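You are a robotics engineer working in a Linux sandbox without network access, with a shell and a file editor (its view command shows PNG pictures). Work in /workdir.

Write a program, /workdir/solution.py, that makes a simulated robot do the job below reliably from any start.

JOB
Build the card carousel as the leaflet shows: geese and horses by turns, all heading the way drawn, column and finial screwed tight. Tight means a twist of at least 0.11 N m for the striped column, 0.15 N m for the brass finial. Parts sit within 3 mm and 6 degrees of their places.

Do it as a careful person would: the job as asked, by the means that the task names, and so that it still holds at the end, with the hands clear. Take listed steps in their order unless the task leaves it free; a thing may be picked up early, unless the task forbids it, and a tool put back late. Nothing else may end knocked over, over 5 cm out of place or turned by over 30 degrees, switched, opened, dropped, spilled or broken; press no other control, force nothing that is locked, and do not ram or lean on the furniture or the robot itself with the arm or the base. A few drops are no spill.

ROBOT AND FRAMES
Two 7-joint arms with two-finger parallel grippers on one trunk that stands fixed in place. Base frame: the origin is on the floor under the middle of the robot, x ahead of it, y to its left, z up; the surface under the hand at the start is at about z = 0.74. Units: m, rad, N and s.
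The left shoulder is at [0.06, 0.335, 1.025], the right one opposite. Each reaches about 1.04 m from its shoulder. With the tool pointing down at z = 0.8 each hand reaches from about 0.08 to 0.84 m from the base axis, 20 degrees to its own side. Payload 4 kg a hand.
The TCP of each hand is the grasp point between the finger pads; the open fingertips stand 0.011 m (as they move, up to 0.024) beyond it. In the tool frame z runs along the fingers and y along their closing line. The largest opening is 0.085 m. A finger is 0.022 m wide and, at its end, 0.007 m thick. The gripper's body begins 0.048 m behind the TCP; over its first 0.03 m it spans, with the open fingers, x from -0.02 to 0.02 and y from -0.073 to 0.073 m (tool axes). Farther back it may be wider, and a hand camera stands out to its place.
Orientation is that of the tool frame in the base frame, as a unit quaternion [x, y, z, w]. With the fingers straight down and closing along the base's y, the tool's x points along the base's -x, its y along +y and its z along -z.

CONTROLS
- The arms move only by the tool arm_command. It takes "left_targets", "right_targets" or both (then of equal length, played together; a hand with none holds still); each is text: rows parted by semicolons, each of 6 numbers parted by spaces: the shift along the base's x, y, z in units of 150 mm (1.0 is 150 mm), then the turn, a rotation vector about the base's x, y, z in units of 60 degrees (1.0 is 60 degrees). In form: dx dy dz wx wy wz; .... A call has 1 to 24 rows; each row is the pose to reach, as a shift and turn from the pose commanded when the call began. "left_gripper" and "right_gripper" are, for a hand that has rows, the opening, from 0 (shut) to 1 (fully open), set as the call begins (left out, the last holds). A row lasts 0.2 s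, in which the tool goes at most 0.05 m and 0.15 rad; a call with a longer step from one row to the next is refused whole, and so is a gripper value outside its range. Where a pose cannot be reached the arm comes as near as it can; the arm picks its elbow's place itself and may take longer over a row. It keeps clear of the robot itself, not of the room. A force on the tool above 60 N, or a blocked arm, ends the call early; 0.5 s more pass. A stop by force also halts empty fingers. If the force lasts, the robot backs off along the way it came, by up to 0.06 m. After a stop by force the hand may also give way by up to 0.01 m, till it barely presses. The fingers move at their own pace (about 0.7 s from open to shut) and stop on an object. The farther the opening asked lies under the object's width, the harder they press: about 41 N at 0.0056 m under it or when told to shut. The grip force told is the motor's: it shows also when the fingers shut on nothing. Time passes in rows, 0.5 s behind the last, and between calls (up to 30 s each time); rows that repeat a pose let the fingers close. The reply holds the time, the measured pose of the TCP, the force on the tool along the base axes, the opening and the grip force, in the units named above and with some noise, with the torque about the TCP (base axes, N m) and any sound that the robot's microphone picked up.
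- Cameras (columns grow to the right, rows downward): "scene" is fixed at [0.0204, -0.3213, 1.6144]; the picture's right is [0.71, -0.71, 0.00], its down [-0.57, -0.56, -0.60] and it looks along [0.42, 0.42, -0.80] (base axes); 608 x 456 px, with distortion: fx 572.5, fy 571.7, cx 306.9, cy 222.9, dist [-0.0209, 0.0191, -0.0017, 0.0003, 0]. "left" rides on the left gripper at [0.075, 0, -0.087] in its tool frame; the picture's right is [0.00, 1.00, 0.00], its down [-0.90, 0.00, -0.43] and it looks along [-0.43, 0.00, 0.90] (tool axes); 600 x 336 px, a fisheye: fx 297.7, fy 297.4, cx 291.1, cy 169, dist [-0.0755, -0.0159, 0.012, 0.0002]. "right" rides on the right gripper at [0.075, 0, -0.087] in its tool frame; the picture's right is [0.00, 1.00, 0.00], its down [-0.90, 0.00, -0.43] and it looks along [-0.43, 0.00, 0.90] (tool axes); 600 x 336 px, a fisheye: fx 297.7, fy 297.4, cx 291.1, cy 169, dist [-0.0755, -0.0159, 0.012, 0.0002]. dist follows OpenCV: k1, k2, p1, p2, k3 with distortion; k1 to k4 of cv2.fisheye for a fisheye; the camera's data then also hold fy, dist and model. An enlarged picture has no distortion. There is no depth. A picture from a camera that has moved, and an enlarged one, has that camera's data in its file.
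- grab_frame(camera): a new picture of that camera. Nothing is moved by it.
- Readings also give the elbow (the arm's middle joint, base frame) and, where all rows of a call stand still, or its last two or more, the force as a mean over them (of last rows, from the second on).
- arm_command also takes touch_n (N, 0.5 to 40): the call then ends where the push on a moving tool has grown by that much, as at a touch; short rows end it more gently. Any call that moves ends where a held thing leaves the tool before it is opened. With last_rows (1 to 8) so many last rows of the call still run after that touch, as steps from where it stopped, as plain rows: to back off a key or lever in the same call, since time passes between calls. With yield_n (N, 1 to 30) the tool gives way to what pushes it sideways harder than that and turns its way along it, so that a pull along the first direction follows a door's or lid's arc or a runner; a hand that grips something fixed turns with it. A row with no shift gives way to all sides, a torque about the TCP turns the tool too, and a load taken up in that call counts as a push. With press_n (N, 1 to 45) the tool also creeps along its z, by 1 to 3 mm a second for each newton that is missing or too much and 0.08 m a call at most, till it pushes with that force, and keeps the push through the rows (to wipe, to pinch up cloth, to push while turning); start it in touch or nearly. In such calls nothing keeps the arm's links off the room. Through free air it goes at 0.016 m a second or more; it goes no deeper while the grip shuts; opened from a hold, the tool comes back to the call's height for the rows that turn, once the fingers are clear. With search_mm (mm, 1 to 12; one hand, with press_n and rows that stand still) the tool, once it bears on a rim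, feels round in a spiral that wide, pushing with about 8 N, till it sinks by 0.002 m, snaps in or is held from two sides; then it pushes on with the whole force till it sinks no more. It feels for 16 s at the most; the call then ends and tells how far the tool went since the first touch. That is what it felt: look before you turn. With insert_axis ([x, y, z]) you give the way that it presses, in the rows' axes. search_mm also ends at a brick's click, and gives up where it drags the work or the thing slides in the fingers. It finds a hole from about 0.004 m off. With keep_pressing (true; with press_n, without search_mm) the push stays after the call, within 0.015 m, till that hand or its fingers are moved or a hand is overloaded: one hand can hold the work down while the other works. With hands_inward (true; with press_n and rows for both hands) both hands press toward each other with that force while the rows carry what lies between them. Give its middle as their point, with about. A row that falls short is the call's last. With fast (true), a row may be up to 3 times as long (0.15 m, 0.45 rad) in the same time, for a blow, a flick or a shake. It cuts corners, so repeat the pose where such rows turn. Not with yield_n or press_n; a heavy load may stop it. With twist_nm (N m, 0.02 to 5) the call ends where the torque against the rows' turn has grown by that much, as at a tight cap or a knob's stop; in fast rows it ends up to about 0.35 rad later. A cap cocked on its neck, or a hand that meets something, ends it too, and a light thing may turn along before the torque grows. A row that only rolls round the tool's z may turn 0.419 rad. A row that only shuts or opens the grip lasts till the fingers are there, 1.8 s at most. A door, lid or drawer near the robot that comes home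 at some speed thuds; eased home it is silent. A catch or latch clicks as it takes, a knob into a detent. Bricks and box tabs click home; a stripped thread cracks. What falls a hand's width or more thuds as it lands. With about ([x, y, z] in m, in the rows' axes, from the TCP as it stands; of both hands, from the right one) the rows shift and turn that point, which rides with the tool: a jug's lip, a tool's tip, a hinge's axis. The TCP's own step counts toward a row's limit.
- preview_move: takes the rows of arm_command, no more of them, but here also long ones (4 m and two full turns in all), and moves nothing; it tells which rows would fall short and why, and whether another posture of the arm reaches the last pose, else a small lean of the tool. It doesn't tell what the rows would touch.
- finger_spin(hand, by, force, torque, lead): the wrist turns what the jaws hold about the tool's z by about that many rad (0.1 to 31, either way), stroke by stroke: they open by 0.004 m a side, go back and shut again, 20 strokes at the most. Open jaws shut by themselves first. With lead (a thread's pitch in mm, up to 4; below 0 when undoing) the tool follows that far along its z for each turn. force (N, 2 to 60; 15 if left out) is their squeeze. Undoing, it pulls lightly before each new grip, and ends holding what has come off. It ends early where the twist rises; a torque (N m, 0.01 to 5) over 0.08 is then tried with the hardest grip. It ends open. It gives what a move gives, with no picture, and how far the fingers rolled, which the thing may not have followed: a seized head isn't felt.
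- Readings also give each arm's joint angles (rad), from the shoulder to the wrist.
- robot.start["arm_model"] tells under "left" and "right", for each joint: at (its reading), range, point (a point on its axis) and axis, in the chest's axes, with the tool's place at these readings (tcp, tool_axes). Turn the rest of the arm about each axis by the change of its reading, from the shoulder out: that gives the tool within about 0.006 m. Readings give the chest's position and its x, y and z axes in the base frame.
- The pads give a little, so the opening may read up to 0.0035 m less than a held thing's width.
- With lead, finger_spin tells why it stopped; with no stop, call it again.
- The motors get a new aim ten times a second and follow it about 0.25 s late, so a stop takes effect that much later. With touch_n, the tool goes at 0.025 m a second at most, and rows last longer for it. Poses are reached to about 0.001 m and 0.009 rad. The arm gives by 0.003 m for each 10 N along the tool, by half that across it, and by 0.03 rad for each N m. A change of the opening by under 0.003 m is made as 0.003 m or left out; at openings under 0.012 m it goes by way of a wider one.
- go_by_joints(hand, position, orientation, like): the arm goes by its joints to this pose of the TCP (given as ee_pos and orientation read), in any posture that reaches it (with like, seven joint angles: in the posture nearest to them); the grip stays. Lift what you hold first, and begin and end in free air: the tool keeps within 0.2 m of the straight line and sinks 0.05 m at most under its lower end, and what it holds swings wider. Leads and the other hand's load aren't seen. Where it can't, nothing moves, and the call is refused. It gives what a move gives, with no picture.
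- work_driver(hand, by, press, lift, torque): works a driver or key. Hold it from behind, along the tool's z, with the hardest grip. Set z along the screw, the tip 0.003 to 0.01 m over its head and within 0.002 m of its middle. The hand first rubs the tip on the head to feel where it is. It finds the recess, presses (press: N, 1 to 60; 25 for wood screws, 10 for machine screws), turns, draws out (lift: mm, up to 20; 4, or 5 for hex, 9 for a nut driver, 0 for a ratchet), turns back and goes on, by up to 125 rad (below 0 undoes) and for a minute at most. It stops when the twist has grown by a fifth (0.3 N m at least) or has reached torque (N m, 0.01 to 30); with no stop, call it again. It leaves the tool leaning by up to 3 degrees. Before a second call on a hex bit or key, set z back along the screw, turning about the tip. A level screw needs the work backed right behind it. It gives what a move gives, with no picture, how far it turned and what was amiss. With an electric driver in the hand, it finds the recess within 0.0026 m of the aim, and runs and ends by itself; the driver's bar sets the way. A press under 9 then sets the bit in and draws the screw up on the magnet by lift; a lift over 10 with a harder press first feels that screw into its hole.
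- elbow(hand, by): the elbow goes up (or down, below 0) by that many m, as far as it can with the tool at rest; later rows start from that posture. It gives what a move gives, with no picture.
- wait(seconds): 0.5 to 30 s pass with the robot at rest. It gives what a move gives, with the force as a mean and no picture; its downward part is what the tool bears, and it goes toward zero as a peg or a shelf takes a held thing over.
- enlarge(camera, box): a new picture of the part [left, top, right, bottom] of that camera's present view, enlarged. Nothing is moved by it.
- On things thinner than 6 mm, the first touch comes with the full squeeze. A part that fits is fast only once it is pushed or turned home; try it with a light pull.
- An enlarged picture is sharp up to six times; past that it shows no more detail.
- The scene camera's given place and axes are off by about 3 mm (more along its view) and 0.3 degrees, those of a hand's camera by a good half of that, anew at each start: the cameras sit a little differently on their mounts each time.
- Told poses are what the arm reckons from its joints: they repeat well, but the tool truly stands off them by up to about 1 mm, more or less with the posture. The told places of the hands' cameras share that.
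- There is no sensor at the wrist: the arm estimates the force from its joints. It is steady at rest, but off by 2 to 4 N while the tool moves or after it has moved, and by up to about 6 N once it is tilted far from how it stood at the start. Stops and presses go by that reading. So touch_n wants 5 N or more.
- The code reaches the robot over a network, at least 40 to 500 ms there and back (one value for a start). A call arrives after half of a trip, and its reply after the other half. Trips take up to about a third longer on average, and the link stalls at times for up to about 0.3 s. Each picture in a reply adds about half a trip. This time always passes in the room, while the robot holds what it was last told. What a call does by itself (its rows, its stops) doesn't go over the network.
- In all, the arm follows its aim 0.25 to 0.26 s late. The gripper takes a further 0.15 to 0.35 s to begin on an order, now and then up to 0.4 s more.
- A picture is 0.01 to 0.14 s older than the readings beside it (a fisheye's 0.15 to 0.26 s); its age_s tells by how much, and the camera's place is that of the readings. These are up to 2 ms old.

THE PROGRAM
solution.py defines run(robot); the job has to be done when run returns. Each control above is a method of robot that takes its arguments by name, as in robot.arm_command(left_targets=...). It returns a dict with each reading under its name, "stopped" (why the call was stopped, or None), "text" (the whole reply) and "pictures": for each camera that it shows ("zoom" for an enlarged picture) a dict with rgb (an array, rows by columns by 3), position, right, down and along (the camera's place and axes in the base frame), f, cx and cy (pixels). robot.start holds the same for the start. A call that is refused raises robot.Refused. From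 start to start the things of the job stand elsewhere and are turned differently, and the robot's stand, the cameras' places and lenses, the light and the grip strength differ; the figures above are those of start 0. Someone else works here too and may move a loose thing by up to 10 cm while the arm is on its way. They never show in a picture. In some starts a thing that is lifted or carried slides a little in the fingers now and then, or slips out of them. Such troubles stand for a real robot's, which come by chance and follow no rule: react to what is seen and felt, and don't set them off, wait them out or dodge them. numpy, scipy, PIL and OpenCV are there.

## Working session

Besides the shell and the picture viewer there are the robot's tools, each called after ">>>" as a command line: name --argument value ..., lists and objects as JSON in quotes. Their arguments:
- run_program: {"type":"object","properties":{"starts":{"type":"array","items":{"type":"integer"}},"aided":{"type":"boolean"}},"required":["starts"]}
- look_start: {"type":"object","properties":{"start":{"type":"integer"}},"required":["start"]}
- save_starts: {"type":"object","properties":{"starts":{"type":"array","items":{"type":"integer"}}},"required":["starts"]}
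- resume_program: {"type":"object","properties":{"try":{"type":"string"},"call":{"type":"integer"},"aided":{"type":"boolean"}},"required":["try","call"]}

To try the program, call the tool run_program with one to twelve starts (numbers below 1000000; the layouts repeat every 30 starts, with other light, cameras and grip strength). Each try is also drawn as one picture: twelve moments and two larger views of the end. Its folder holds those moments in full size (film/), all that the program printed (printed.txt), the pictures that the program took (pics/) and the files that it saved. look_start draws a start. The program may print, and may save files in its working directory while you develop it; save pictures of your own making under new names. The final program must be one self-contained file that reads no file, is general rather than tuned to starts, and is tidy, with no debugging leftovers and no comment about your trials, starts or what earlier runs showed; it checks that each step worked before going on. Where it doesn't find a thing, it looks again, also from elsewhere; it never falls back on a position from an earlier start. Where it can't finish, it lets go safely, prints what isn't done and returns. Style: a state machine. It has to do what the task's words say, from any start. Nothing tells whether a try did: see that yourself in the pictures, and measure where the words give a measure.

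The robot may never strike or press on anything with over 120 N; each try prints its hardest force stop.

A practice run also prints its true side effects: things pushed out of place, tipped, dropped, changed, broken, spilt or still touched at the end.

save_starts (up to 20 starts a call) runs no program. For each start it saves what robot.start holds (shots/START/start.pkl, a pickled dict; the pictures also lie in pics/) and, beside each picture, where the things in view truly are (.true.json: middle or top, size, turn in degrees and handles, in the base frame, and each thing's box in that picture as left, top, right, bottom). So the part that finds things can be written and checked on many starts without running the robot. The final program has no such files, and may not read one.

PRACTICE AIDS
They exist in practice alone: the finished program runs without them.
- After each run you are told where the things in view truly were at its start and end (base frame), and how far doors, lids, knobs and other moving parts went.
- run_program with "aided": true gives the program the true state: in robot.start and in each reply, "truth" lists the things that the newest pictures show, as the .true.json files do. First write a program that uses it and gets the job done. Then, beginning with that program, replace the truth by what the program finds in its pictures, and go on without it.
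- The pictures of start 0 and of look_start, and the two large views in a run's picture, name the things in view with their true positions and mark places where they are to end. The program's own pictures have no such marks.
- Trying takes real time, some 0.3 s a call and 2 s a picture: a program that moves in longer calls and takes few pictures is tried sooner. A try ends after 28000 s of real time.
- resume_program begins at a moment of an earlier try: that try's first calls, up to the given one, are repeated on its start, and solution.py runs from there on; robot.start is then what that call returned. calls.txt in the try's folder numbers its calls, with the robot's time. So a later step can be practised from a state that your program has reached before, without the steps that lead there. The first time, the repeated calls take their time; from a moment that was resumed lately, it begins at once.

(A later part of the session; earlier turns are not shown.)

```bash
cd /workdir && cat src/30_hand.py src/35_room.py
```

```text
# ---------------------------------------------------------------- the hands

def finger_surfaces(opening):
    """Points on each of the two fingers, in the tool's axes."""
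    heights = np.arange(0, 50, 7) * MM
    thickness = np.interp(heights, millimetres(0, 15, 22, 45), millimetres(7, 8, 15, 28))
    half_width = np.interp(heights, millimetres(25, 60), millimetres(11, 20))
    finger = np.array([(x * half, opening / 2 + y, fingertip_reach(opening) - height)
                       for height, thick, half in zip(heights, thickness, half_width)
                       for x in np.linspace(-1, 1, 5) for y in (0, thick)])
    return finger, finger * [1, -1, 1]


def hand_solids(opening):
    """A gripper behind its fingers, its camera and its wrist, in the tool's axes."""
    links = [Prism(z, z, half=(15 * MM, shut + (73 * MM - shut) * opening / FULL_OPENING))
             for z, shut in millimetres((-37, 40), (-48, 50), (-62, 62), (-78, 62))]
    boxes = [Prism(low, high, half=half, x=x) for low, high, x, *half in millimetres(
        (-78, -37, 0, 20, 38), (-120, -80, -43, 13, 18), (-126, -80, 68, 32, 16), (-180, -140, 58, 25, 46))]
    return links + boxes + [Prism(-240 * MM, -78 * MM, 39 * MM), Prism(-360 * MM, -240 * MM, 60 * MM)]


@lru_cache(maxsize=64)
def hand_surface(opening):
    return np.concatenate([*finger_surfaces(opening),
                           *(solid.surface(np.clip(-solid.high / 8, 8 * MM, 25 * MM)) for solid in hand_solids(opening))])


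def lean_and_spin(pose):
    """A tool's axes as its yaw with the fingers down, and the level rotation vector that then leans it."""
    leaning = turn_onto(-EZ, pose.R[:, 2])
    return turn_vector(leaning), bearing(leaning.T @ pose.R[:, 1]) - np.pi / 2


def way_out(tool):
    """The steepest direction in which open fingers leave a thing without brushing it, scaled to a rise of 1."""
    closing = tool.R[:, 1]
    return (EZ - closing[2] * closing) / (1 - closing[2] ** 2)


def thinned(way, step, angle):
    """Of stacked poses close together, those after the first that lie about a step or an angle apart."""
    strides = np.maximum(np.linalg.norm(np.diff(way.p, axis=0), axis=1) / step, turn_between(way[1:], way[:-1]) / angle)
    covered = np.cumsum(strides)
    marks = np.linspace(0, covered[-1], int(covered[-1]) + 2)[1:-1]
    return [way[k + 1] for k in np.searchsorted(covered, marks)] + [way[-1]]


class Link:
    """The robot and its newest readings."""

    def __init__(self, robot):
        self.robot = robot
        self.readings = robot.start

    def call(self, control, **arguments):
        try:
            reply = getattr(self.robot, control)(**arguments)
        except self.robot.Refused as refusal:
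            raise Trouble(f"{control} was refused: {refusal}") from None
        if "t" in reply:
            self.readings = reply
        return reply


class Hand:
    """One arm, its gripper and its camera."""

    def __init__(self, link, side):
        self.link, self.side = link, side
        self.sense = 1 if side == "left" else -1
        self.lens = link.robot.start["pictures"][side]
        self.mount_error = np.zeros(6)
        self.cast = np.zeros(2)
        self.astray = False  # whether it has fallen short of its commanded pose
        self.rest = Pose([0.38, 0.56 * self.sense, 1.05], tool_axes(170 * DEG * self.sense))

    def reading(self, name):
        return np.array(self.link.readings[f"{self.side}_{name}"])

    @property
    def pose(self):
        return Pose(self.reading("ee_pos"), Rotation.from_quat(self.reading("orientation")).as_matrix())

    @property
    def width(self):
        return float(self.reading("width"))

    def posture(self, pose):
        """With the elbow up: the arm's stretch, and the wrist's swivel, bend and roll at this pose."""
        z = pose.R[..., 2]
        span = pose.p - WRIST_TO_TCP * z - SHOULDER[self.side]
        stretch, side = np.linalg.norm(span, axis=-1), unit(np.cross(EZ, span))
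        cosine = np.clip((UPPER_ARM ** 2 + stretch ** 2 - FOREARM ** 2) / (2 * UPPER_ARM * stretch), -1, 1)[..., None]
        forearm = unit(span - UPPER_ARM * (cosine * unit(span) + np.sqrt(1 - cosine ** 2) * np.cross(unit(span), side)))
        hinge = unit(np.cross(forearm, z))
        return (stretch, angle_about(forearm, side, hinge), np.arccos(dot(forearm, z)),
                angle_about(z, hinge, -pose.R[..., 1]))

    def strain(self, pose):
        """How awkward a pose is for the arm; up to 1 it is likely to be reached."""
        stretch, swivel, bend, roll = self.posture(pose)
        return np.max(np.abs([(stretch - 0.5) / 0.22, swivel / 2.0, (bend - 1.1) / 0.85, roll / 3.3]), axis=0)

    def effort(self, pose, limit=1.0):
        """The cost of a pose in a plan; it grows with the strain, and as the wrist nears the trunk."""
        strain, wrist = self.strain(pose), pose.p - WRIST_TO_TCP * pose.R[..., 2]
        off_trunk = np.hypot(np.maximum(wrist[..., 0], 0), np.maximum(self.sense * wrist[..., 1] + 0.05, 0))
        return np.where(strain > limit, np.inf, strain ** 4 + 15 * np.maximum(0.3 - off_trunk, 0))

    def way(self, start, goal, bow=np.zeros(3), straighten=0.0):
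        """Stacked poses from the start to the goal, turning the way round that the wrist allows.

        Midway they lie off the straight line by the bow, and lose that share of their lean.
        """
        share = np.linspace(0, 1, 400)[:, None]
        bulge = np.sin(np.pi * share)
        (lean, spin), (last_lean, last_spin) = lean_and_spin(start), lean_and_spin(goal)
        leans = turns((lean + share * (last_lean - lean)) * (1 - straighten * bulge))
        for swing in sorted(wrap(last_spin - spin) + 2 * np.pi * np.array([-1, 0, 1]), key=abs)[:2]:
            way = Pose(start.p + share * (goal.p - start.p) + bulge * bow,
                       leans @ turns((spin + share * swing) * EZ) @ tool_axes(0))
            rolls = np.unwrap(np.append(self.sense * self.reading("joint angles")[6], self.posture(way)[3]))
            if abs(swing) < 5 * DEG or abs(rolls[-1]) < np.pi + (0.3 if abs(swing) < 20 * DEG else 0):
                break
        return way

    def rows(self, poses):
        """The shifts and turns that lead from the present pose through these, also beyond half a turn."""
        here, turned, rows = self.pose, np.zeros(3), []
        for pose in poses:
            short = turn_vector(pose.R @ here.R.T)
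            turned = min(short, short - 2 * np.pi * unit(short + 1e-12), key=lambda v: np.linalg.norm(v - turned))
            rows.append(np.append(pose.p - here.p, turned))
        return rows

    def targets(self, rows):
        units = np.repeat([0.15, 60 * DEG], 3)
        return {f"{self.side}_targets": ";".join(" ".join(f"{v:.6f}" for v in row / units) for row in rows)}

    def can_follow(self, way, *onward):
        """Asks the robot whether the arm gets to this way, along it, and from there to the onward poses."""
        poses = [way[0]] + thinned(way, 0.06, 0.25)
        kept = np.unique(np.linspace(0, len(poses) - 1, 24 - len(onward)).round().astype(int))
        reply = self.link.call("preview_move", **self.targets(self.rows([poses[k] for k in kept] + list(onward))))
        return "fall short" not in reply["text"]

    def send(self, rows, **options):
        """Rows of shifts and turns from the pose last commanded; returns why they were stopped, if they were."""
        reply = self.link.call("arm_command", **self.targets(rows), **options)
        self.astray = self.astray or "out of reach" in reply["text"]
        return reply["stopped"]

    def follow(self, way, step=0.04):
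        poses = thinned(way, step, 0.12) + [way[-1]]
        for k in range(0, len(poses), 24):
            stopped = self.send(self.rows(poses[k:k + 24]))
            if stopped or self.astray:
                raise Trouble(f"the {self.side} arm did not get through: {stopped or 'out of reach'}")

    def move(self, goal):
        self.follow(self.way(self.pose, goal))

    def settle(self):
        """Brings the commanded pose back to where the arm is, after it fell short."""
        if self.astray:
            self.astray = False
            self.link.call("go_by_joints", hand=self.side, position=self.reading("ee_pos").tolist(),
                           orientation=self.reading("orientation").tolist(), like=self.reading("joint angles").tolist())

    def shift(self, by, step=0.02, **options):
        """A straight move from the pose last commanded; returns why it was stopped, if it was."""
        count = int(np.linalg.norm(by) / step) + 1
        for rows in np.array_split(np.tile(np.append(by / count, np.zeros(3)), (count, 1)), -(-count // 24)):
            stopped = self.send(np.cumsum(rows, axis=0), **options)
            if stopped:
                return stopped
        return None

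    def roll(self, angle, step, **options):
        """Turns the tool about the upright; returns why it was stopped, if it was."""
        angles = np.linspace(0, angle, int(abs(angle) / step) + 2)
        return self.send([np.append(np.zeros(5), a) for a in (*angles, angle)], **options)

    def grip(self, opening):
        self.send([np.zeros(6)], **{f"{self.side}_gripper": float(np.clip(opening / FULL_OPENING, 0, 1))})

    def holds(self, grip):
        return max(grip.width - 4 * MM, 1.5 * MM) < self.width < grip.width + 3 * MM

    def glance(self):
        """A whole picture."""
        return View(self.link.call("grab_frame", camera=self.side)["pictures"][self.side], self.mount_error)

    def look(self, point, radius):
        """An enlarged picture of what lies within the radius about the point, without the fingers."""
        local = (self.pose @ CAMERA).inverse().point(point)
        middle = self.lens["f"] * through_fisheye(local, self.lens["dist"]) + [self.lens["cx"], self.lens["cy"]]
        size = np.array(self.lens["rgb"].shape[1::-1])
        widest = (0.9 * self.lens["f"] - abs(middle[0] - self.lens["cx"])) / np.sqrt(2)
        half = max(min(self.lens["f"] * np.arctan(radius / np.linalg.norm(local)), size.min() / 2, widest), 45)
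        middle = np.clip(middle, half, size - half)
        box = [int(round(v)) for v in (*(middle - half), *(middle + half))]
        view = View(self.link.call("enlarge", camera=self.side, box=box)["pictures"]["zoom"], self.mount_error)
        for finger in finger_surfaces(self.width):
            view.blind(view.tool.point(finger))
        return view

    def calibrate(self, views, shape, poses, height):
        """Finds how the camera truly sits on its mount, from views of a round part that stands at this height.

        poses are that part's poses as fitted in each view; returns its true pose.
        """
        edges = [Edges(v, seen_outline(shape, p, v), 3) for v, p in zip(views, poses)]
        start = Pose(at_height(np.mean([p.p for p in poses], 0), height))
        spread = np.array([2 * MM] * 3 + [0.12 * DEG] * 3 + [10 * MM, 10 * MM, 0.1 * MM, 0.03 * DEG, 0.03 * DEG, 0])

        def misfits(values):
            pose = start.nudged(values[6:] * spread[6:])
            for view in views:
                view.set_mount(values[:6] * spread[:6])
            return np.concatenate([e.misfit(v, seen_outline(shape, pose, v)) for v, e in zip(views, edges)])

        values = least_squares(lambda x: np.append(np.arctan(misfits(x) / 3), x), np.zeros(12)).x
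        if np.percentile(np.abs(misfits(values)), 85) > 2.5:
            raise Trouble(f"the {self.side} camera's views of the base do not agree")
        self.mount_error = values[:6] * spread[:6]
        return start.nudged(values[6:] * spread[6:])


# ---------------------------------------------------------------- the room

def on_sheet(*places):
    """Points of the leaflet, from millimetres to the right of its middle and up from its foot."""
    return np.array([(up * np.sin(LEAFLET_LEAN), -right, up * np.cos(LEAFLET_LEAN)) for right, up in places]) * MM


def sectors(first):
    """Points in every other sector of the striped disc that the leaflet shows."""
    return on_sheet(*[(127 + 24 * np.cos(a), 50 + 24 * np.sin(a)) for a in degrees(first, 360, 60)])


def mat_border(margin):
    """Points along the mat's long sides and along its ends, outside it by the margin."""
    x, y = MAT_HALF + margin
    return (np.concatenate([line((s * x, -y, 0), (s * x, y, 0), 10)[:, 0] for s in (-1, 1)]),
            np.concatenate([line((-x, s * y, 0), (x, s * y, 0), 6)[:, 0] for s in (-1, 1)]))


MAT_PATCHES = ([Patch("green", points, 0.9) for points in mat_border(-6 * MM)]
               + [Patch("green", points, wanted=False) for points in mat_border(6 * MM)])
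LEAFLET_PATCHES = [Patch("red", sectors(15), 0.8), Patch("white wood", sectors(45), 0.8),
                   Patch("red pink", on_sheet((-24, 59), (51, 152)), 0.6),
                   Patch("yellow green", on_sheet((-24, 30), (-151, 115), (-50, 115), (51, 115)), 0.7),
                   Patch("white wood", on_sheet(*[(right, up) for right in (-195, -108, 30, 190) for up in (16, 90)]))]
LEAFLET = Prism(0, LEAFLET_LENGTH, half=(30 * MM, LEAFLET_HALF_WIDTH), x=30 * MM)
SHEET = Pose(R=turn(LEAFLET_LEAN * EY))
HOLDER = Prism(0, 13 * MM, 11 * MM)
BESIDE_THE_MAT = [(Pose(side * (MAT_HALF[1] + 0.37) * EY), Prism(0, 0.12, half=(0.4, 0.3))) for side in (-1, 1)]
FAR = 50 * MM
LOW_FLOORS = ((MAT_Z + TABLE_Z) / 2, MAT_Z + 8 * MM)  # under a part that has fallen, flat or propped
HIGH_FLOORS = (BASE_TOP, DECK_TOP + 2 * MM, CANOPY_TOP - 26 * MM)  # the same on the carousel


@dataclass(eq=False)
class Part:
    kind: Kind
    pose: Pose = None      # None while it has not been seen
    mounted: bool = False  # put into its seat
    turned: float = 0.0    # down its thread
    tight: bool = False
    checked: bool = False  # seen to sit in its seat

    @property
    def middle(self):
        return self.pose.point(self.kind.middle)

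    @property
    def top(self):
        return self.pose.point(self.kind.surface)[:, 2].max()

    @property
    def lying(self):
        return self.pose.lean > 45 * DEG


@dataclass
class Load:
    """A part in a hand."""
    hand: Hand
    part: Part
    grip: Grip
    source: Pose       # where it was taken from
    goal: Pose = None  # where it is being put

    @property
    def taken_lying(self):
        return self.source.lean > 45 * DEG

    def pose(self, tool=None):
        """Where the part is, or would be with the tool at this pose."""
        return (tool or self.hand.pose) @ self.grip.tool.inverse()

    def place_at(self, pose, tool=None):
        """Notes that the part is at this pose."""
        self.grip = replace(self.grip, tool=pose.inverse() @ (tool or self.hand.pose))


class Room:
    """Where everything is thought to be."""

    def __init__(self):
        self.parts = [Part(BASE, mounted=True, checked=True)] + [Part(kind) for kind in STEPS]
        self.mat = self.leaflet = None
        self.carousel = Pose()  # on its axis at z = 0, turned as the deck is
        self.holders = []
        self.load = None
        self.leads = []      # further poses at which the survey may have seen the sought part
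        self.left_at = None  # where that part has left the hand
        self.blanks = []     # points at which it was not found
        self.bumps = []      # poses that a hand could not get down to

    def mounted(self, *kinds):
        return [part for part in self.parts if part.mounted and (part.kind in kinds or not kinds)]

    def loose(self, kind):
        return [part for part in self.parts if part.kind is kind and not part.mounted]

    def to_do(self):
        """The kinds of the parts that are not yet in their places, in the leaflet's order."""
        return [part.kind for part in self.parts if not part.checked]

    def load_of(self, hand):
        return self.load if self.load and self.load.hand is hand else None

    def add_to_carousel(self, part, pose):
        part.pose, part.mounted = pose, True
        if part.kind is DECK:
            self.carousel = Pose(self.carousel.p, pose.R)

    def move_carousel(self, pose):
        for part in self.mounted():
            part.pose = pose @ self.carousel.inverse() @ (part.pose or Pose(part.kind.seat * EZ))
        self.carousel = pose

    def on_mat(self, points, margin=0.0):
        return (np.abs(self.mat.inverse().point(points)[..., :2]) < MAT_HALF + margin).all(-1)

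    def over_floor(self, points):
        """The least height of the points above mat and table."""
        return (points[..., 2] - np.where(self.on_mat(points, 4 * MM), MAT_Z, TABLE_Z)).min()

    def gap(self, points, without=()):
        """The least distance of the points from everything that stands on the table, up to FAR."""
        if self.mat is None:
            return FAR
        points = points[points[:, 2] < TABLE_Z + LEAFLET_LENGTH + FAR]
        low, high = points.min(0, initial=np.inf) - FAR, points.max(0, initial=-np.inf) + FAR
        solids = [(self.leaflet @ SHEET, LEAFLET)] + [(self.mat @ pose, solid) for pose, solid in BESIDE_THE_MAT]
        solids += [(holder, HOLDER) for holder in self.holders if HOLDER_TOP > low[2]]
        for part in self.standing_about():
            if part not in without and (np.maximum(low - part.middle, part.middle - high) < part.kind.size).all():
                solids += [(part.pose, solid) for solid in part.kind.solids]
        return min(solid.distance((points - pose.p) @ pose.R).min(initial=FAR) for pose, solid in solids)

    def standing_about(self):
        """The parts that have been seen and are not in a hand."""
        return [part for part in self.parts if part.pose and not (self.load and self.load.part is part)]

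    def read(self, survey, sought):
        """Takes from a survey where the mat, the leaflet, the carousel and the loose parts are.

        The larger parts are placed first. The sought part, if there is one, may also have fallen.
        """
        if self.mat is None:
            self.read_furniture(survey)
        self.read_carousel(survey)
        loose = [part for part in self.parts if not part.mounted and not (self.load and self.load.part is part)]
        for part in loose:
            part.pose = None
        for kind in sorted({part.kind for part in loose}, key=lambda kind: (-kind.size, kind.name)):
            lying = kind.fallen(8 * DEG, LOW_FLOORS[:1]) if kind is COLUMN else []
            spotted = self.spot(survey, kind, kind.patches, kind.standing(10 * DEG) + lying, self.on_table)
            for part in loose:
                if part.kind is kind and part is not sought and spotted:
                    part.pose = spotted.pop(0)[1]
            if sought in loose and sought.kind is kind:
                self.leads = self.leads_for(survey, kind, spotted)
                sought.pose = self.leads.pop(0) if self.leads else None
        if not self.holders:
            self.holders = [Pose(at_height(part.pose.p, MAT_Z)) for part in self.parts
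                            if part.pose and part.kind in (WASHER, GOOSE, HORSE, FLAG)]

    def spot(self, survey, kind, patches, attitudes, region):
        """Where a loose part may be, as (merit, pose), best first; a place that a bulky part takes up counts less."""
        bulky = [(part.pose, solid) for part in self.standing_about() if not part.kind.foot for solid in part.kind.solids]

        def vacancy(pose):
            points = pose.point(kind.surface)
            taken = np.any([solid.distance((points - at.p) @ at.R) < MM for at, solid in bulky], axis=0)
            return max(1 - 3 * taken.mean(), 0.1)

        found = survey.search(patches, attitudes, region, 30) if attitudes else []
        return sorted([(merit * vacancy(pose), pose) for merit, pose in found if merit > 0.03], key=lambda f: -f[0])

    def leads_for(self, survey, kind, standing):
        """The poses at which to look for the sought part, the likeliest first."""
        def weighed(merit, pose):
            middle = pose.point(kind.middle)
            off = level_distance(middle, self.left_at.point(kind.middle)) if self.left_at else 0.0
            tried = sum(np.linalg.norm(middle - blank) < 15 * MM for blank in self.blanks)
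            return merit * (0.15 + np.exp(-(off / 0.13) ** 2)) * 0.4 ** tried, pose

        def best(found, count):
            return sorted([weighed(*lead) for lead in found], key=lambda lead: -lead[0])[:count]

        fallen = [lead for floors, region in ((LOW_FLOORS, self.on_table), (HIGH_FLOORS, self.on_carousel))
                  for lead in self.spot(survey, kind, kind.lying_patches or kind.patches, kind.fallen(10 * DEG, floors), region)]
        found = best(standing, 3) + [(merit * (1.0 if self.left_at else 0.25), pose) for merit, pose in best(fallen, 3)]
        leads = [pose for _, pose in sorted(found, key=lambda lead: -lead[0])]
        seated = self.left_at and self.on_carousel(self.left_at.p) and self.left_at.p[2] < kind.mouth
        return [self.left_at] + leads if seated else leads

    def read_furniture(self, survey):
        (mat_merit, mat), = survey.search(MAT_PATCHES, [Pose(MAT_Z * EZ).spun(a) for a in degrees(-12, 13, 1)])
        (merit, leaflet), = survey.search(LEAFLET_PATCHES, [Pose(TABLE_Z * EZ).spun(a) for a in degrees(-20, 21, 1)])
        if min(mat_merit, merit) < 0.05:
            raise Trouble("the mat or the leaflet is not in sight")
        self.mat, self.leaflet = mat, leaflet

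    def fit_leaflet_behind(self, part):
        """Puts the leaflet back as far as a well measured part seems to reach into it."""
        x, y, _ = (self.leaflet @ SHEET).inverse().point(part.pose.point(part.kind.surface)).T
        depth = x[np.abs(y) < LEAFLET_HALF_WIDTH - 20 * MM].max(initial=0.0)
        self.leaflet = self.leaflet @ Pose(min(depth / np.cos(LEAFLET_LEAN), 8 * MM) * EX)

    def read_carousel(self, survey):
        widest = self.widest()
        (merit, axis), = survey.search(widest.patches, [Pose(widest.seat * EZ)], lambda p: self.on_mat(p, -20 * MM))
        if merit < 0.05:
            raise Trouble("the carousel is not in sight")
        pose = Pose(at_height(axis.p, 0), self.carousel.R)
        if widest is DECK and self.riders():
            patches = [Patch(patch.colours, (self.carousel.inverse() @ part.pose).point(patch.points), patch.share)
                       for part in self.mounted(*FIGURES) for patch in part.kind.patches[:2]]
            (_, spun), = survey.search(patches, [Pose(R=pose.R).spun(a) for a in degrees(0, 360, 6)],
                                       lambda p: np.linalg.norm(p - pose.p, axis=-1) < 5 * MM)
            pose = Pose(pose.p, spun.R)
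        self.move_carousel(pose)

    def on_table(self, points):
        """How well a loose part may be at these points: on or near the mat, and before the leaflet."""
        on_plan, on_mat = self.leaflet.inverse().point(points), self.mat.inverse().point(points)
        return (((on_plan[..., 0] < 0) | (np.abs(on_plan[..., 1]) > LEAFLET_HALF_WIDTH))
                * self.on_mat(points, np.array([0.2, 0.06])) * np.where(on_mat[..., 0] > -MAT_HALF[0] - 0.02, 1.0, 0.3))

    def on_carousel(self, points):
        return np.linalg.norm((points - self.carousel.p)[..., :2], axis=-1) < BASE_RADIUS + 20 * MM

    def widest(self):
        """The kind of the uppermost disc of the carousel."""
        return self.mounted(BASE, DECK, CANOPY)[-1].kind

    def carousel_shape(self):
        """The outlines of what is seen of the carousel from above, in the frame of its uppermost disc."""
        widest, last = self.widest(), [part.kind for part in self.mounted() if part.kind not in FIGURES][-1]
        shapes = [raised(disc_shape if kind is DECK else kind.shape, kind.seat - widest.seat) for kind in {widest, last}]
        if widest is DECK:
            shapes += [moved(lower_pole_shape if k in self.riders() else slot_shape, seat) for k, seat in enumerate(SEATS)]
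        return joined(*shapes)

    def riders(self):
        """The kinds of the mounted figures, by the numbers of their seats."""
        return {round(bearing(self.carousel.inverse().point(part.pose.p)) / DECK.period) % len(SEATS): part.kind
                for part in self.mounted(*FIGURES)}

    def seats(self, kind):
        """The places in the carousel for the next part of this kind, each with a cost."""
        if kind not in FIGURES:
            on_axis_at = Pose(at_height(self.carousel.p, kind.seat))
            return [(0.5 * abs(a) if kind is FLAG else 0.0, on_axis_at.spun(self.mat.yaw - np.pi / 2 + a))
                    for a in degrees(-180, 180, 15)]
        taken = self.riders()
        return [(0.0, self.carousel.shifted(DECK.seat * EZ) @ seat) for k, seat in enumerate(SEATS)
                if k not in taken and all((other is kind) == ((k - j) % 2 == 0) for j, other in taken.items())]

    def places(self, kind, taken_lying):
        """The seats for a part; a figure that is taken up lying may first be stood in any free slot, either way round."""
        slots = [(1.0, self.carousel.shifted(DECK.seat * EZ) @ seat.spun(flip)) for k, seat in enumerate(SEATS)
                 for flip in (0, np.pi) if kind in FIGURES and taken_lying and k not in self.riders()]
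        return self.seats(kind) + slots

    def is_seat(self, kind, pose):
        return any(level_distance(pose.p, seat.p) < 5 * MM and turn_between(pose, seat) < 10 * DEG
                   for _, seat in self.seats(kind))

    def free_spots(self, part, room):
        """Points on the mat with this much room round them, the nearest to the carousel first."""
        around = np.concatenate([on_axis(5), ring(5 * MM, room - 20 * MM, 16), rings(12, (80, 55), (125, 55))])
        spots = [p for p in self.mat.point(grid(30 * MM, 0.12 * EX, 0.33 * EY)) if self.gap(p + around, [part]) > 20 * MM]
        return sorted(spots, key=lambda p: level_distance(p, self.carousel.p))
```

```bash
cd /workdir && cat src/40_plan.py && sed -n 1,246p src/25_kinds.py
```

```text
# ---------------------------------------------------------------- plans

HOVER = 25 * MM


def cheapest(options, further_cost, confirm, tries=40):
    """Of options (cost, ...), the one whose cost plus its further cost is least and that is confirmed, or None.

    Further costs are worked out only as far as is needed, and so many options are put to the test at the most.
    """
    heap = [(cost, k, False, option) for k, (cost, *option) in enumerate(options)]
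    heapify(heap)
    while heap and heap[0][0] < np.inf and tries:
        cost, k, complete, option = heappop(heap)
        if not complete:
            heappush(heap, (cost + further_cost(*option), k, True, option))
        elif confirm(*option):
            return (cost, *option)
        tries -= complete
    return None


def tightness(gap, least, easy):
    """The cost of passing something at this distance."""
    return np.inf if gap < least else 2 * max(0.0, (easy - gap) / (easy - least)) ** 2


def detour(hand, pose):
    return 0.5 * np.linalg.norm(pose.p - hand.pose.p, axis=-1) + 0.04 * turn_between(pose, hand.pose)


def over(tool, opening, top, margin=HOVER):
    """The tool's pose drawn back from a thing with this top, till the fingers are above it by the margin."""
    lowest = tool.point(np.concatenate(finger_surfaces(opening)))[:, 2].min()
    return tool.shifted((top + margin - lowest) * way_out(tool))


class Pilot:
    """Moves the hands through free air, one at a time and with the other one out of the way."""

    def __init__(self, hands, room):
        self.hands, self.room = hands, room

    def other(self, hand):
        return self.hands[hand is self.hands[0]]

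    def bulk(self, hand):
        """Points on the hand and on what it holds, in the tool's axes."""
        points, load = hand_surface(round(hand.width, 3)), self.room.load_of(hand)
        return np.concatenate([points, load.pose(Pose()).point(load.part.kind.surface)]) if load else points

    def reaches(self, hand, pose, *onward):
        """Whether the arm gets to this pose, and from there straight to the onward ones."""
        self.park(self.other(hand))
        return any(hand.can_follow(hand.way(hand.pose, pose, straighten=share), *onward) for share in (0, 1))

    def travel(self, hand, goal, opening=None):
        self.park(self.other(hand))
        if opening and abs(hand.width - opening) > 2 * MM:
            hand.grip(opening)
        self.go(hand, goal)

    def park(self, hand):
        if np.linalg.norm(hand.pose.p - hand.rest.p) > 10 * MM:
            self.go(hand, hand.rest)

    def go(self, hand, goal):
        """Up, across and down to the goal, as low and as straight as is clear and within reach."""
        start, points = hand.pose, self.bulk(hand)
        if min(self.room.gap(goal.shifted(rise * EZ).point(points)) for rise in np.arange(0, 0.1, 0.015)) < 2 * MM:
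            raise Trouble(f"no room for the {hand.side} hand")
        aside = heading(bearing(goal.p - start.p) + np.pi / 2)
        bows = [(0.0, 0 * EZ, 0), (0.2, 0 * EZ, 1), (0.5, 0.08 * EZ, 1), (0.9, 0.16 * EZ, 1)]
        bows += [(0.2 + 4 * abs(k), k * aside, 0.5) for k in (-0.2, -0.1, 0.1, 0.2)]
        options = [(4 * rise + cost, *(Pose(at_height(p.p, max(p.p[2], min(start.p[2], goal.p[2]) + rise)), p.R)
                                       for p in (start, goal)), bow, straighten)
                   for rise in np.arange(0, 0.3, 0.02) for cost, bow, straighten in bows]

        def further_cost(*option):
            way = hand.way(*option)
            effort = hand.effort(way, 1.3).max()
            clear = effort < np.inf and all(
                pose.point(points)[:, 2].min() > MAT_Z + 10 * MM and self.room.gap(pose.point(points)) > 14 * MM
                for pose in [way[0]] + thinned(way, 0.02, 0.1))
            return 0.3 * effort if clear else np.inf

        choice = cheapest(options, further_cost, lambda *option: hand.can_follow(hand.way(*option), goal))
        if not choice:
            raise Trouble(f"no clear way for the {hand.side} hand")
        way = hand.way(*choice[1:])
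        if way.p[0, 2] > start.p[2] + 0.1 * MM:
            hand.move(way[0])
            way = hand.way(hand.pose, *choice[2:])
        hand.follow(way)
        if way.p[-1, 2] > goal.p[2] + 0.1 * MM:
            hand.move(goal)


class Planner:
    """Chooses hands, grips, places and viewpoints that the arms reach with room to spare."""

    def __init__(self, pilot):
        self.pilot, self.hands, self.room = pilot, pilot.hands, pilot.room
        self.random = np.random.default_rng(0)
        self.doubt = 0.0  # how readily the cheapest choice is passed over

    def choose(self, options, further_cost, confirm):
        return cheapest([(cost - self.doubt * self.random.gumbel(), *option) for cost, *option in options],
                        further_cost, confirm)

    def access(self, part, pose, grip):
        """The cost of bringing an open hand down to a part at this pose, and away again."""
        on_shaft = not part.kind.foot and level_distance(pose.p, self.room.carousel.p) < 10 * MM
        without = [part] + (self.room.mounted() if on_shaft else [])
        tool = pose @ grip.tool
        points = tool.point(hand_surface(grip.opening))
        if self.room.over_floor(points) < -0.3 * MM:
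            return np.inf
        gap = min(self.room.gap(points + rise * way_out(tool), without) for rise in (0, 0.015, 0.035, 0.06))
        bumps = sum(np.linalg.norm(tool.p - bump.p) < 6 * MM and turn_between(tool, bump) < 20 * DEG for bump in self.room.bumps)
        return tightness(gap, 0.5 * MM, 14 * MM) + 2 * MM / (gap + 0.1 * MM) + 2 * bumps

    def place(self, hand, part, grip, places, previews=40):
        """The best of the places (cost, pose) for a part that is held like this, as (cost, pose)."""
        tools = Pose.stack([pose for _, pose in places]) @ grip.tool
        rise = np.clip(part.kind.mouth + 40 * MM - places[0][1].p[2], 0.1 if part.kind in FIGURES else 0.05, 0.1) * EZ
        effort = np.maximum(hand.effort(tools), hand.effort(tools.shifted(rise)))
        if part.kind.foot:
            effort[tools.R[:, 2, 2] > -np.cos(50 * DEG)] = np.inf  # the camera would be too low to see the seat

        def confirm(pose):
            return not previews or self.pilot.reaches(hand, pose.shifted(rise) @ grip.tool, pose @ grip.tool)

        return cheapest([(cost + e, pose) for (cost, pose), e in zip(places, effort)],
                        lambda pose: self.access(part, pose, grip), confirm, max(previews, 1))

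    def transfer(self, part, places):
        """The best way to take a part to one of the places, as (cost, hand, grip); None if there is none."""
        def further_cost(hand, grip):
            cost = self.access(part, part.pose, grip)
            place = cost < np.inf and self.place(hand, part, grip, places, previews=0)
            return cost + place[0] if place else np.inf

        def confirm(hand, grip):
            tool = part.pose @ grip.tool
            return (self.pilot.reaches(hand, over(tool, grip.opening, part.top, 2 * HOVER), tool)
                    and self.place(hand, part, grip, places, previews=3))

        choices = part.kind.lying_grips if part.lying else part.kind.grips
        if not places or not choices:
            return None
        tools, options = Pose.stack([part.pose @ grip.tool for grip in choices]), []
        for hand in self.hands:
            costs = np.maximum(hand.effort(tools), hand.effort(tools.shifted(0.08 * EZ))) + 0.3 * detour(hand, tools)
            options += [(cost + grip.dislike, hand, grip) for cost, grip in zip(costs, choices)]
        return self.choose(options, further_cost, confirm)

    def way_stations(self, part):
        """Places on the mat for a part that cannot go to its seat in one grip: upright, or else laid handily."""
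        kind = part.kind
        spots = [] if kind.foot else self.room.free_spots(part, kind.radius + 30 * MM)[:14]
        places = [(0.02 * k, Pose(spot).spun(yaw)) for k, spot in enumerate(spots) for yaw in degrees(0, 360, 20)]
        for spot in self.room.free_spots(part, kind.size + 20 * MM)[:12] if part.lying else []:
            for pose in kind.fallen(30 * DEG, (MAT_Z + 2 * MM,)):
                steep = Pose(spot, tool_axes(bearing(pose.R[:, 2]), -45 * DEG))
                cramped = tightness(self.room.gap(steep.point(hand_surface(20 * MM)), [part]), 4 * MM, 20 * MM)
                places.append((2.5 + cramped + min(hand.effort(steep) for hand in self.hands), pose.shifted(at_height(spot, 0))))
        return places

    def turning(self, parts, angle):
        """The best way to turn one of these mounted parts about the carousel's axis, as (cost, hand, part, grip)."""
        def poses(part, grip):
            tool = part.pose @ grip.tool
            arc = [tool.turned(a * EZ, self.room.carousel.p) for a in np.linspace(0, angle, 9)]
            return [over(tool, grip.opening, part.top)] + arc

        return self.choose([(grip.dislike + hand.effort(Pose.stack(poses(part, grip))).max(), hand, part, grip)
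                            for hand in self.hands for part in parts for grip in part.kind.grips
                            if part.kind.foot or not grip.dislike],
                           lambda hand, part, grip: self.access(part, part.pose, grip),
                           lambda hand, part, grip: self.pilot.reaches(hand, *poses(part, grip)))

    def viewpoint(self, hands, target, size, part=None, unlike=None, yaws=degrees(0, 360, 15), tilts=(-15, 0, 12, 25)):
        """The best hand and pose from which to look at the target point, as (cost, hand, pose).

        It suits the part, if one is given, and differs well from the view given as unlike.
        """
        def further_cost(hand, pose):
            sight_line = line((pose @ CAMERA).p, target, 24)[:-2, 0]
            in_the_way = part and self.room.gap(sight_line, [part]) < 8 * MM
            return tightness(self.room.gap(pose.point(self.pilot.bulk(hand))), 15 * MM, 30 * MM) + (1.0 if in_the_way else 0.0)

        sight = CAMERA.R @ unit([0, -0.14, 1])
        poses = [Pose(target, tool_axes(yaw, tilt * DEG)) @ Pose(-CAMERA.p - (size + 0.16 + farther) * sight)
                 for yaw in yaws for tilt in tilts for farther in (0, 0.05)]
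        stacked = Pose.stack(poses)
        costs = 2 * np.linalg.norm(stacked.p - target, axis=1)
        if part:
            _, across, along = np.abs((stacked.R @ sight) @ part.pose.R).T
            costs += 6 * np.maximum(0, along - np.cos(28 * DEG)) ** 0.5
            if part.kind.period == 2 * np.pi:
                costs += (2 if unlike else 4) * np.maximum(0, 0.6 - across)
        if unlike:
            costs += 30 * np.maximum(0, (stacked.R @ sight) @ unit(target - unlike.eye) - np.cos(35 * DEG))
        return self.choose([(cost, hand, pose) for hand in hands
                            for cost, pose in zip(costs + hand.effort(stacked) + detour(hand, stacked), poses)],
                           further_cost, self.pilot.reaches)

    def sighting(self, axes, target):
        """A pose from which the target point is seen past the load, with these axes if that can be."""
        hand, points = self.room.load.hand, self.pilot.bulk(self.room.load.hand)
        ahead, aside = (0.03, 0.45) if self.room.load.part.kind.radius > 40 * MM else (-0.12, 0.25)
        poses = [Pose(target, axes).spun(yaw) @ Pose(-CAMERA.p - distance * sight) for yaw in degrees(-90, 91, 30)
                 for sight in unit([(ahead, aside, 1), (ahead, -aside, 1)]) for distance in np.arange(0.13, 0.36, 0.015)]
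        stacked = Pose.stack(poses)
        costs = (hand.effort(stacked) + 0.3 * detour(hand, stacked) + 1.5 * turn_between(stacked, Pose(R=axes))
                 + 8 * np.linalg.norm((stacked @ CAMERA).p - target, axis=1))
        return self.choose(zip(costs, poses), lambda pose: tightness(self.room.gap(pose.point(points)), 18 * MM, 25 * MM),
                           lambda pose: self.pilot.reaches(hand, pose))

    def station(self, hand, camera, tilt):
        """A pose with the camera at this point, turned as nearly away from the robot as the arm likes."""
        options = [(0.15 * a ** 2, Pose(camera, tool_axes(np.pi + a, tilt)) @ Pose(-CAMERA.p)) for a in degrees(-60, 61, 15)]
        return cheapest(options, hand.effort, lambda pose: self.pilot.reaches(hand, pose))


# ---------------------------------------------------------------- the kinds of parts

class Prism:
    """A solid along z: a rectangle with these half sides, widened all round by the radius."""

    def __init__(self, low, high, radius=0.0, half=(0, 0), x=0.0):
        self.low, self.high, self.radius, self.half, self.x = low, high, radius, np.array(half), x

    def distance(self, points):
        """How far points lie outside it."""
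        x, y, z = points.T
        x, y = np.maximum(np.abs(x - self.x) - self.half[0], 0), np.maximum(np.abs(y) - self.half[1], 0)
        beside = np.maximum(np.sqrt(x * x + y * y) - self.radius, 0)
        beyond = np.maximum(np.maximum(self.low - z, z - self.high), 0)
        return np.sqrt(beside * beside + beyond * beyond)

    def surface(self, spacing=12 * MM):
        corners = np.array([(1, 1, 0), (-1, 1, 0), (-1, -1, 0), (1, -1, 0), (1, 1, 0)]) * np.append(self.half, 0)
        rim = (ring(0, self.radius, max(8, int(6 * self.radius / spacing))) if self.radius
               else np.concatenate([corners[1:], polygon(corners, spacing)[:, 0]]))
        levels = np.linspace(self.low, self.high, int((self.high - self.low) / (1.5 * spacing)) + 2)
        return np.concatenate([rim + [self.x, 0, z] for z in levels])


def ring(z, radius, count):
    return circle(z, radius, count)[:, 0]


def rings(count, *levels):
    """Points on circles about z, each given in millimetres as its height and radius."""
    return np.concatenate([ring(z * MM, radius * MM, count) for z, radius in levels])


def on_axis(*heights):
    return np.outer(heights, EZ) * MM


def fingertip_reach(opening):
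    """How far the fingertips stand beyond the TCP; they swing out on a link as they shut."""
    return np.sqrt(57.5 ** 2 - (opening / MM / 2 - 5.5) ** 2) * MM - 33 * MM


@dataclass
class Grip:
    """A way to hold a part."""
    tool: Pose      # in the part's frame
    width: float
    opening: float  # of the fingers before they shut, and after they let go
    dislike: float = 0.0


def grips(width, lowest, inset, tilts, yaws=range(0, 360, 15), x=0.0):
    """Grips on a thing this wide with no finger lower than lowest.

    The tool's axis meets the upright through x at inset behind the fingertips. The first tilt is liked best.
    """
    choices, opening = [], width + (14 * MM if width < 10 * MM else 12 * MM)
    for tilt in np.array(tilts) * DEG:
        z = lowest + inset * np.cos(tilt) + FINGER_WIDTH / 2 * abs(np.sin(tilt))
        back = Pose((inset - fingertip_reach(width)) * EZ)
        choices += [Grip(Pose([x, 0, z], tool_axes(yaw * DEG, tilt)) @ back, width, opening,
                         0.7 * abs(tilt - tilts[0] * DEG)) for yaw in yaws]
    return choices


def leaning_grips(width, lowest):
    """Grips on a round part that stands too close to something for an upright hand."""
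    return [replace(grip, dislike=1.0) for grip in grips(width, lowest, 3 * MM, (-25, 25), range(0, 360, 30))]


LAID = Pose(R=turn(90 * DEG * EY))  # a round part on its side, with its top towards x
ROUND_ROLLS = [(1.5 * abs(roll), roll) for roll in degrees(-30, 31, 10)]
FACES = [(0.0, -90 * DEG), (0.0, 90 * DEG)]


def lying_grips(width, along, depth, rolls=ROUND_ROLLS, spare=12 * MM, dislike=0.0):
    """Grips on a part that lies on its side: upright ones, and such that can stand it up.

    The fingers reach below its axis by the depth, and come down with this much to spare between them.
    rolls are their turns about that axis, each with its dislike.
    """
    return [Grip(LAID.inverse() @ grip.tool.turned(roll * EX, np.zeros(3)), width, width + spare,
                 dislike + 0.3 * grip.dislike + cost)
            for yaw, tilts in ((0, (-45, -55, -35, -20, 0, 15, 30)), (180, (0, -30, -15, 20)))
            for grip in grips(width, -depth, 0.7 * depth, tilts, (yaw,), along) for cost, roll in rolls]


def edge_grips(width, along, dislike=0.0):
    """Grips on the edges of a flat part that lies on either face; the deeper, the better."""
    return [grip for depth in millimetres(3, 2.2, 1.5, 0.8)
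            for grip in lying_grips(width, along, depth, FACES, 8 * MM, dislike + 0.3 - 100 * depth)]


@dataclass(eq=False)
class Kind:
    """What is known of a part before it is seen."""
    name: str
    shape: Callable
    patches: list                       # its colours, as it stands
    solids: list                        # its bulk
    seat: float                         # the height of its foot in the carousel
    rests: tuple = (MAT_Z,)             # heights at which its foot may be found
    period: float = 0.0                 # the turn after which it looks alike; 0 if it is round
    width: float = 0.0                  # between the fingers
    grips: list = field(default_factory=list)
    lying_grips: list = field(default_factory=list)
    lying_patches: list = None          # its colours as it lies, if they differ
    socket: Callable = None             # the shape of what it is put on or in, with the origin at the mouth
    mouth: float = 0.0                  # the height of that mouth
    foot: Callable = None               # for a slim part, the shape of the end that goes in
    beyond_foot: Callable = None
    twist: float = 0.0                  # the least twist that counts as tight, in N m

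    def __post_init__(self):
        self.surface = np.concatenate([solid.surface() for solid in self.solids])
        self.thread = THREAD_LENGTH if self.twist else 0.0
        self.height = self.surface[:, 2].max()
        self.middle = self.height / 2 * EZ
        self.size = np.linalg.norm(self.surface - self.middle, axis=1).max()
        self.radius = np.linalg.norm(self.surface[:, :2], axis=1).max()

    def standing(self, step):
        """The ways in which it may stand over the origin, by steps of turn."""
        return [Pose(z * EZ).spun(yaw) for z in self.rests for yaw in np.arange(0, self.period or step, step)]

    def fallen(self, step, floors):
        """The ways in which it may lie on these floors with its middle over the origin; a disc may be propped up."""
        faces = [roll for _, roll in FACES] if self.foot else [0.0]
        tipped = [Pose(R=turn(lean * DEG * EY)) @ Pose(-self.middle).spun(face)
                  for lean in ([90] if self.lying_grips else [2, 15, 28, 41]) for face in faces]
        return [Pose((z - pose.point(self.surface)[:, 2].min()) * EZ).spun(yaw) @ pose
                for pose in tipped for z in floors for yaw in np.arange(0, 2 * np.pi, step)]

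    def guesses(self, spotted):
        """How it may be placed where it was spotted, each with its leeway about its middle; the likeliest first."""
        middle, sector, spin = spotted.point(self.middle), 60 * DEG, 32 if self.period else 0
        yaws = sector * np.array([0, 3, 1, -1, 2, -2] if self.period > sector else [0])
        standing = [(Pose(at_height(middle, z)).spun(spotted.yaw + yaw), leeway(10, 10, 0, (0, 0, spin)))
                    for z in sorted(self.rests, key=lambda z: abs(z - spotted.p[2])) for yaw in yaws]
        if spotted.lean < 45 * DEG:
            tipped = [(spotted, leeway(10, 10, 12, (20, 20, spin)))]
            upright = tipped + standing if spotted.p[2] > max(self.rests) + 3 * MM else standing + tipped
        elif self.foot:
            return [(spotted @ Pose(R=turn(flip * EZ)), leeway(8, 12, 8, (25, 12, 35))) for flip in (0, np.pi)]
        else:
            upright = [(spotted, leeway(6, 10, 0.17 * self.height / MM, (12, 12, 0)))] + standing
        lying = self.fallen(sector, (MAT_Z,)) if self.lying_grips and not self.foot else []
        return upright + [(pose.shifted(at_height(middle, 0)), leeway(8, 10, 10, (32, 25, 0))) for pose in lying]

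    def second_guesses(self, pose):
        """For a slim part of which only the pole has been fitted: rolled any way about it, and with either end first."""
        poses = [pose, pose.turned(np.pi * pose.R[:, 0], pose.point(self.middle))] if self.foot and pose.lean > 20 * DEG else []
        return [(guess, leeway(3, 3, 10, (4, 4, 180))) for guess in poses]


def figure(name, body, colour, points):
    own = [Patch(colour, points, 0.7), Patch("gold yellow", on_axis(24, 32, 68, 80, 94), 0.6),
           Patch("white pink", in_plane((-12, 68), (-14, 80), (14, 86)), wanted=False)]
    in_holder = [Patch("wood", millimetres((12, 6, 10), (-12, 6, 10), (12, -6, 10), (-12, -6, 10))),
                 Patch("white pink wood", rings(8, (30, 30)), 0.8, wanted=False)]
    face_up = [Patch(colour, in_plane((-3, 5), (3, 5)), 0.4),
               Patch("gold", in_plane((-11, 21), (11, 21), (-11, 90), (11, 90), (0, 110)), wanted=False)]
    solids = [Prism(0, TAB_LENGTH + FIGURE_HEIGHT, half=millimetres(3.5, 1.5)),
              Prism(27 * MM, 74 * MM, half=millimetres(23, 1.5))]
    return Kind(name, joined(lower_pole_shape, upper_pole_shape, card(body)), own + in_holder, solids, DECK_TOP - TAB_LENGTH,
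                rests=(HOLDER_TOP - TAB_LENGTH,), period=2 * np.pi, width=FIGURE_THICKNESS,
                grips=grips(FIGURE_THICKNESS, 76 * MM, 17 * MM, (30, 20, 25, 35), (0, 180)),
                lying_grips=edge_grips(7 * MM, 88 * MM) + edge_grips(22 * MM, 12 * MM, 0.3), lying_patches=own + face_up,
                socket=raised(slot_shape, -TAB_LENGTH), mouth=DECK_TOP, foot=tab_shape, beyond_foot=beyond_tab)


BASE = Kind(
    "base", base_shape,
    [Patch("mint", np.concatenate([rings(16, (20, 70)), rings(4, (20, 35))])),
     Patch("mint", rings(16, (20, 83)), wanted=False), Patch("gold yellow", on_axis(35, 45, 55), 0.6)],
    [Prism(0, BASE_HEIGHT, BASE_RADIUS), Prism(BASE_HEIGHT, BASE_HEIGHT + SPINDLE_LENGTH, SHAFT_RADIUS)], MAT_Z)

WASHER = Kind(
    "washer", washer_shape,
    [Patch("blue", rings(8, (4, 11))), Patch("blue", rings(8, (4, 22)), wanted=False)],
    [Prism(0, WASHER_HEIGHT, WASHER_RADIUS)], BASE_TOP, rests=(MAT_Z + 8 * MM, MAT_Z),
    width=2 * WASHER_RADIUS, grips=grips(2 * WASHER_RADIUS, 0.3 * MM, 0, (0,)), socket=shaft_shape, mouth=SPINDLE_TOP)

DECK = Kind(
    "deck", deck_shape,
    [Patch("yellow", np.concatenate([rings(16, (10, 64)), rings(6, (10, 32))])),
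     Patch("yellow", rings(16, (10, 78)), wanted=False)],
    [Prism(0, DECK_HEIGHT, DECK_RADIUS), Prism(DECK_HEIGHT, DECK_HEIGHT + DECK_HUB_HEIGHT, DECK_HUB_RADIUS)],
    BASE_TOP + WASHER_HEIGHT, period=60 * DEG, width=2 * DECK_HUB_RADIUS,
    grips=grips(2 * DECK_HUB_RADIUS, DECK_HEIGHT + 2 * MM, 6 * MM, (0, -10, -20)), socket=shaft_shape, mouth=SPINDLE_TOP)

COLUMN = Kind(
    "column", column_shape,
    [Patch("red pink white", rings(4, (5, 8), (26, 8), (51, 8), (76, 8))),
     Patch("red", rings(5, (11, 7), (41, 7), (71, 7)), 0.3), Patch("gold", on_axis(92, 99, 106, 113, 120, 127), 0.6),
     Patch("red pink", np.concatenate([rings(4, (21, 32), (61, 32)), on_axis(-14, 99, 107)]), wanted=False)],
    [Prism(0, COLUMN_HEIGHT, COLUMN_RADIUS), Prism(COLUMN_HEIGHT, COLUMN_HEIGHT + ROD_LENGTH, SHAFT_RADIUS)],
    COLUMN_TOP - COLUMN_HEIGHT, width=2 * COLUMN_RADIUS,
    grips=grips(2 * COLUMN_RADIUS, COLUMN_HEIGHT - 11 * MM, 0, (0,)) + leaning_grips(2 * COLUMN_RADIUS, 52 * MM),
    lying_grips=(lying_grips(2 * COLUMN_RADIUS, 58 * MM, 13 * MM)
                 + lying_grips(2 * COLUMN_RADIUS, 58 * MM, 9 * MM, dislike=0.3)
                 + lying_grips(2 * SHAFT_RADIUS, COLUMN_HEIGHT + 27 * MM, 11 * MM, dislike=0.8)
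                 + lying_grips(2 * SHAFT_RADIUS, COLUMN_HEIGHT + 27 * MM, 5 * MM, spare=6 * MM, dislike=1.1)
                 + lying_grips(2 * COLUMN_RADIUS, 50 * MM, 5 * MM, spare=6 * MM, dislike=1.0)
                 + lying_grips(2 * COLUMN_RADIUS, 25 * MM, 5 * MM, spare=6 * MM, dislike=1.2)),
    socket=shaft_shape, mouth=SPINDLE_TOP, twist=0.11)

GOOSE = figure("goose", GOOSE_BODY, "white", in_plane((-15, 46), (-8, 41), (5, 43), (8, 50), (11.5, 62), (12, 70)))
HORSE = figure("horse", HORSE_BODY, "pink", in_plane((-10, 50), (-2, 46), (7, 49), (11, 60), (17, 63), (-15, 36)))

CANOPY = Kind(
    "canopy", canopy_shape,
    [Patch("red pink white", np.concatenate([rings(16, (9, 72)), rings(7, (23, 40))])),
     Patch("red", rings(19, (14, 60)), 0.4), Patch("red", rings(19, (6, 86)), wanted=False),
     Patch("yellow", rings(4, (48, 8)), 0.6)],
    [Prism(0, 12 * MM, CANOPY_RADIUS), Prism(12 * MM, 22 * MM, 62 * MM), Prism(22 * MM, 32 * MM, 40 * MM),
     Prism(32 * MM, CANOPY_HEIGHT, CANOPY_HUB_RADIUS)],
    CANOPY_TOP - CANOPY_HEIGHT, width=2 * CANOPY_HUB_RADIUS,
    grips=grips(2 * CANOPY_HUB_RADIUS, CANOPY_HEIGHT - CANOPY_HUB_HEIGHT + 1 * MM, 6 * MM, (0, -10, -20)),
    socket=raised(shaft_shape, CANOPY_SKIRT), mouth=ROD_TOP - CANOPY_SKIRT)

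FINIAL = Kind(
    "finial", finial_shape,
    [Patch("gold yellow", np.concatenate([rings(6, (7, 7)), rings(3, (21, 4))])), Patch("gold", rings(6, (9, 6)), 0.5),
     Patch("yellow wood", rings(10, (7, 21)), wanted=False)],
    [Prism(0, FINIAL_WAIST, FINIAL_RADIUS), Prism(FINIAL_WAIST, FINIAL_HEIGHT, FINIAL_TOP_RADIUS)],
    CANOPY_TOP, width=2 * FINIAL_RADIUS,
    grips=grips(2 * FINIAL_RADIUS, 2 * MM, 0, (0,)) + leaning_grips(2 * FINIAL_RADIUS, 1 * MM),
    lying_grips=lying_grips(2 * FINIAL_RADIUS, 13 * MM, 9 * MM), socket=shaft_shape, mouth=ROD_TOP, twist=0.15)

FLAG_PATCHES = [Patch("blue", in_plane((6, 29.5), (6, 34.5), (12, 32)), 0.5), Patch("wood", on_axis(18, 26, 34, 42, 50), 0.6)]
FLAG = Kind(
    "flag", flag_shape,
    FLAG_PATCHES + [Patch("wood", rings(6, (11, 8))), Patch("wood blue", rings(8, (11, 26)), 0.8, wanted=False)],
    [Prism(0, FLAG_LENGTH, FLAG_RADIUS), Prism(24 * MM, 40 * MM, half=millimetres(12, 1), x=14 * MM)],
    FINIAL_TOP - FLAG_DEPTH, period=2 * np.pi, width=2 * FLAG_RADIUS,
    grips=grips(2 * FLAG_RADIUS, 36 * MM, 12 * MM, (20, 10, 30), (0, 180)),
    lying_grips=edge_grips(2 * FLAG_RADIUS, 45 * MM) + edge_grips(2 * FLAG_RADIUS, 9 * MM, 0.3),
    lying_patches=FLAG_PATCHES + [Patch("wood", on_axis(4, 11), 0.5),
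                                  Patch("blue", in_plane((-7, 30), (14, 19), (14, 42)), wanted=False)],
    socket=socket_shape, mouth=FINIAL_TOP, foot=flag_foot_shape, beyond_foot=beyond_flag_foot)

FIGURES = (GOOSE, HORSE)
STEPS = [WASHER, DECK, COLUMN] + 3 * [GOOSE] + 3 * [HORSE] + [CANOPY, FINIAL, FLAG]
```

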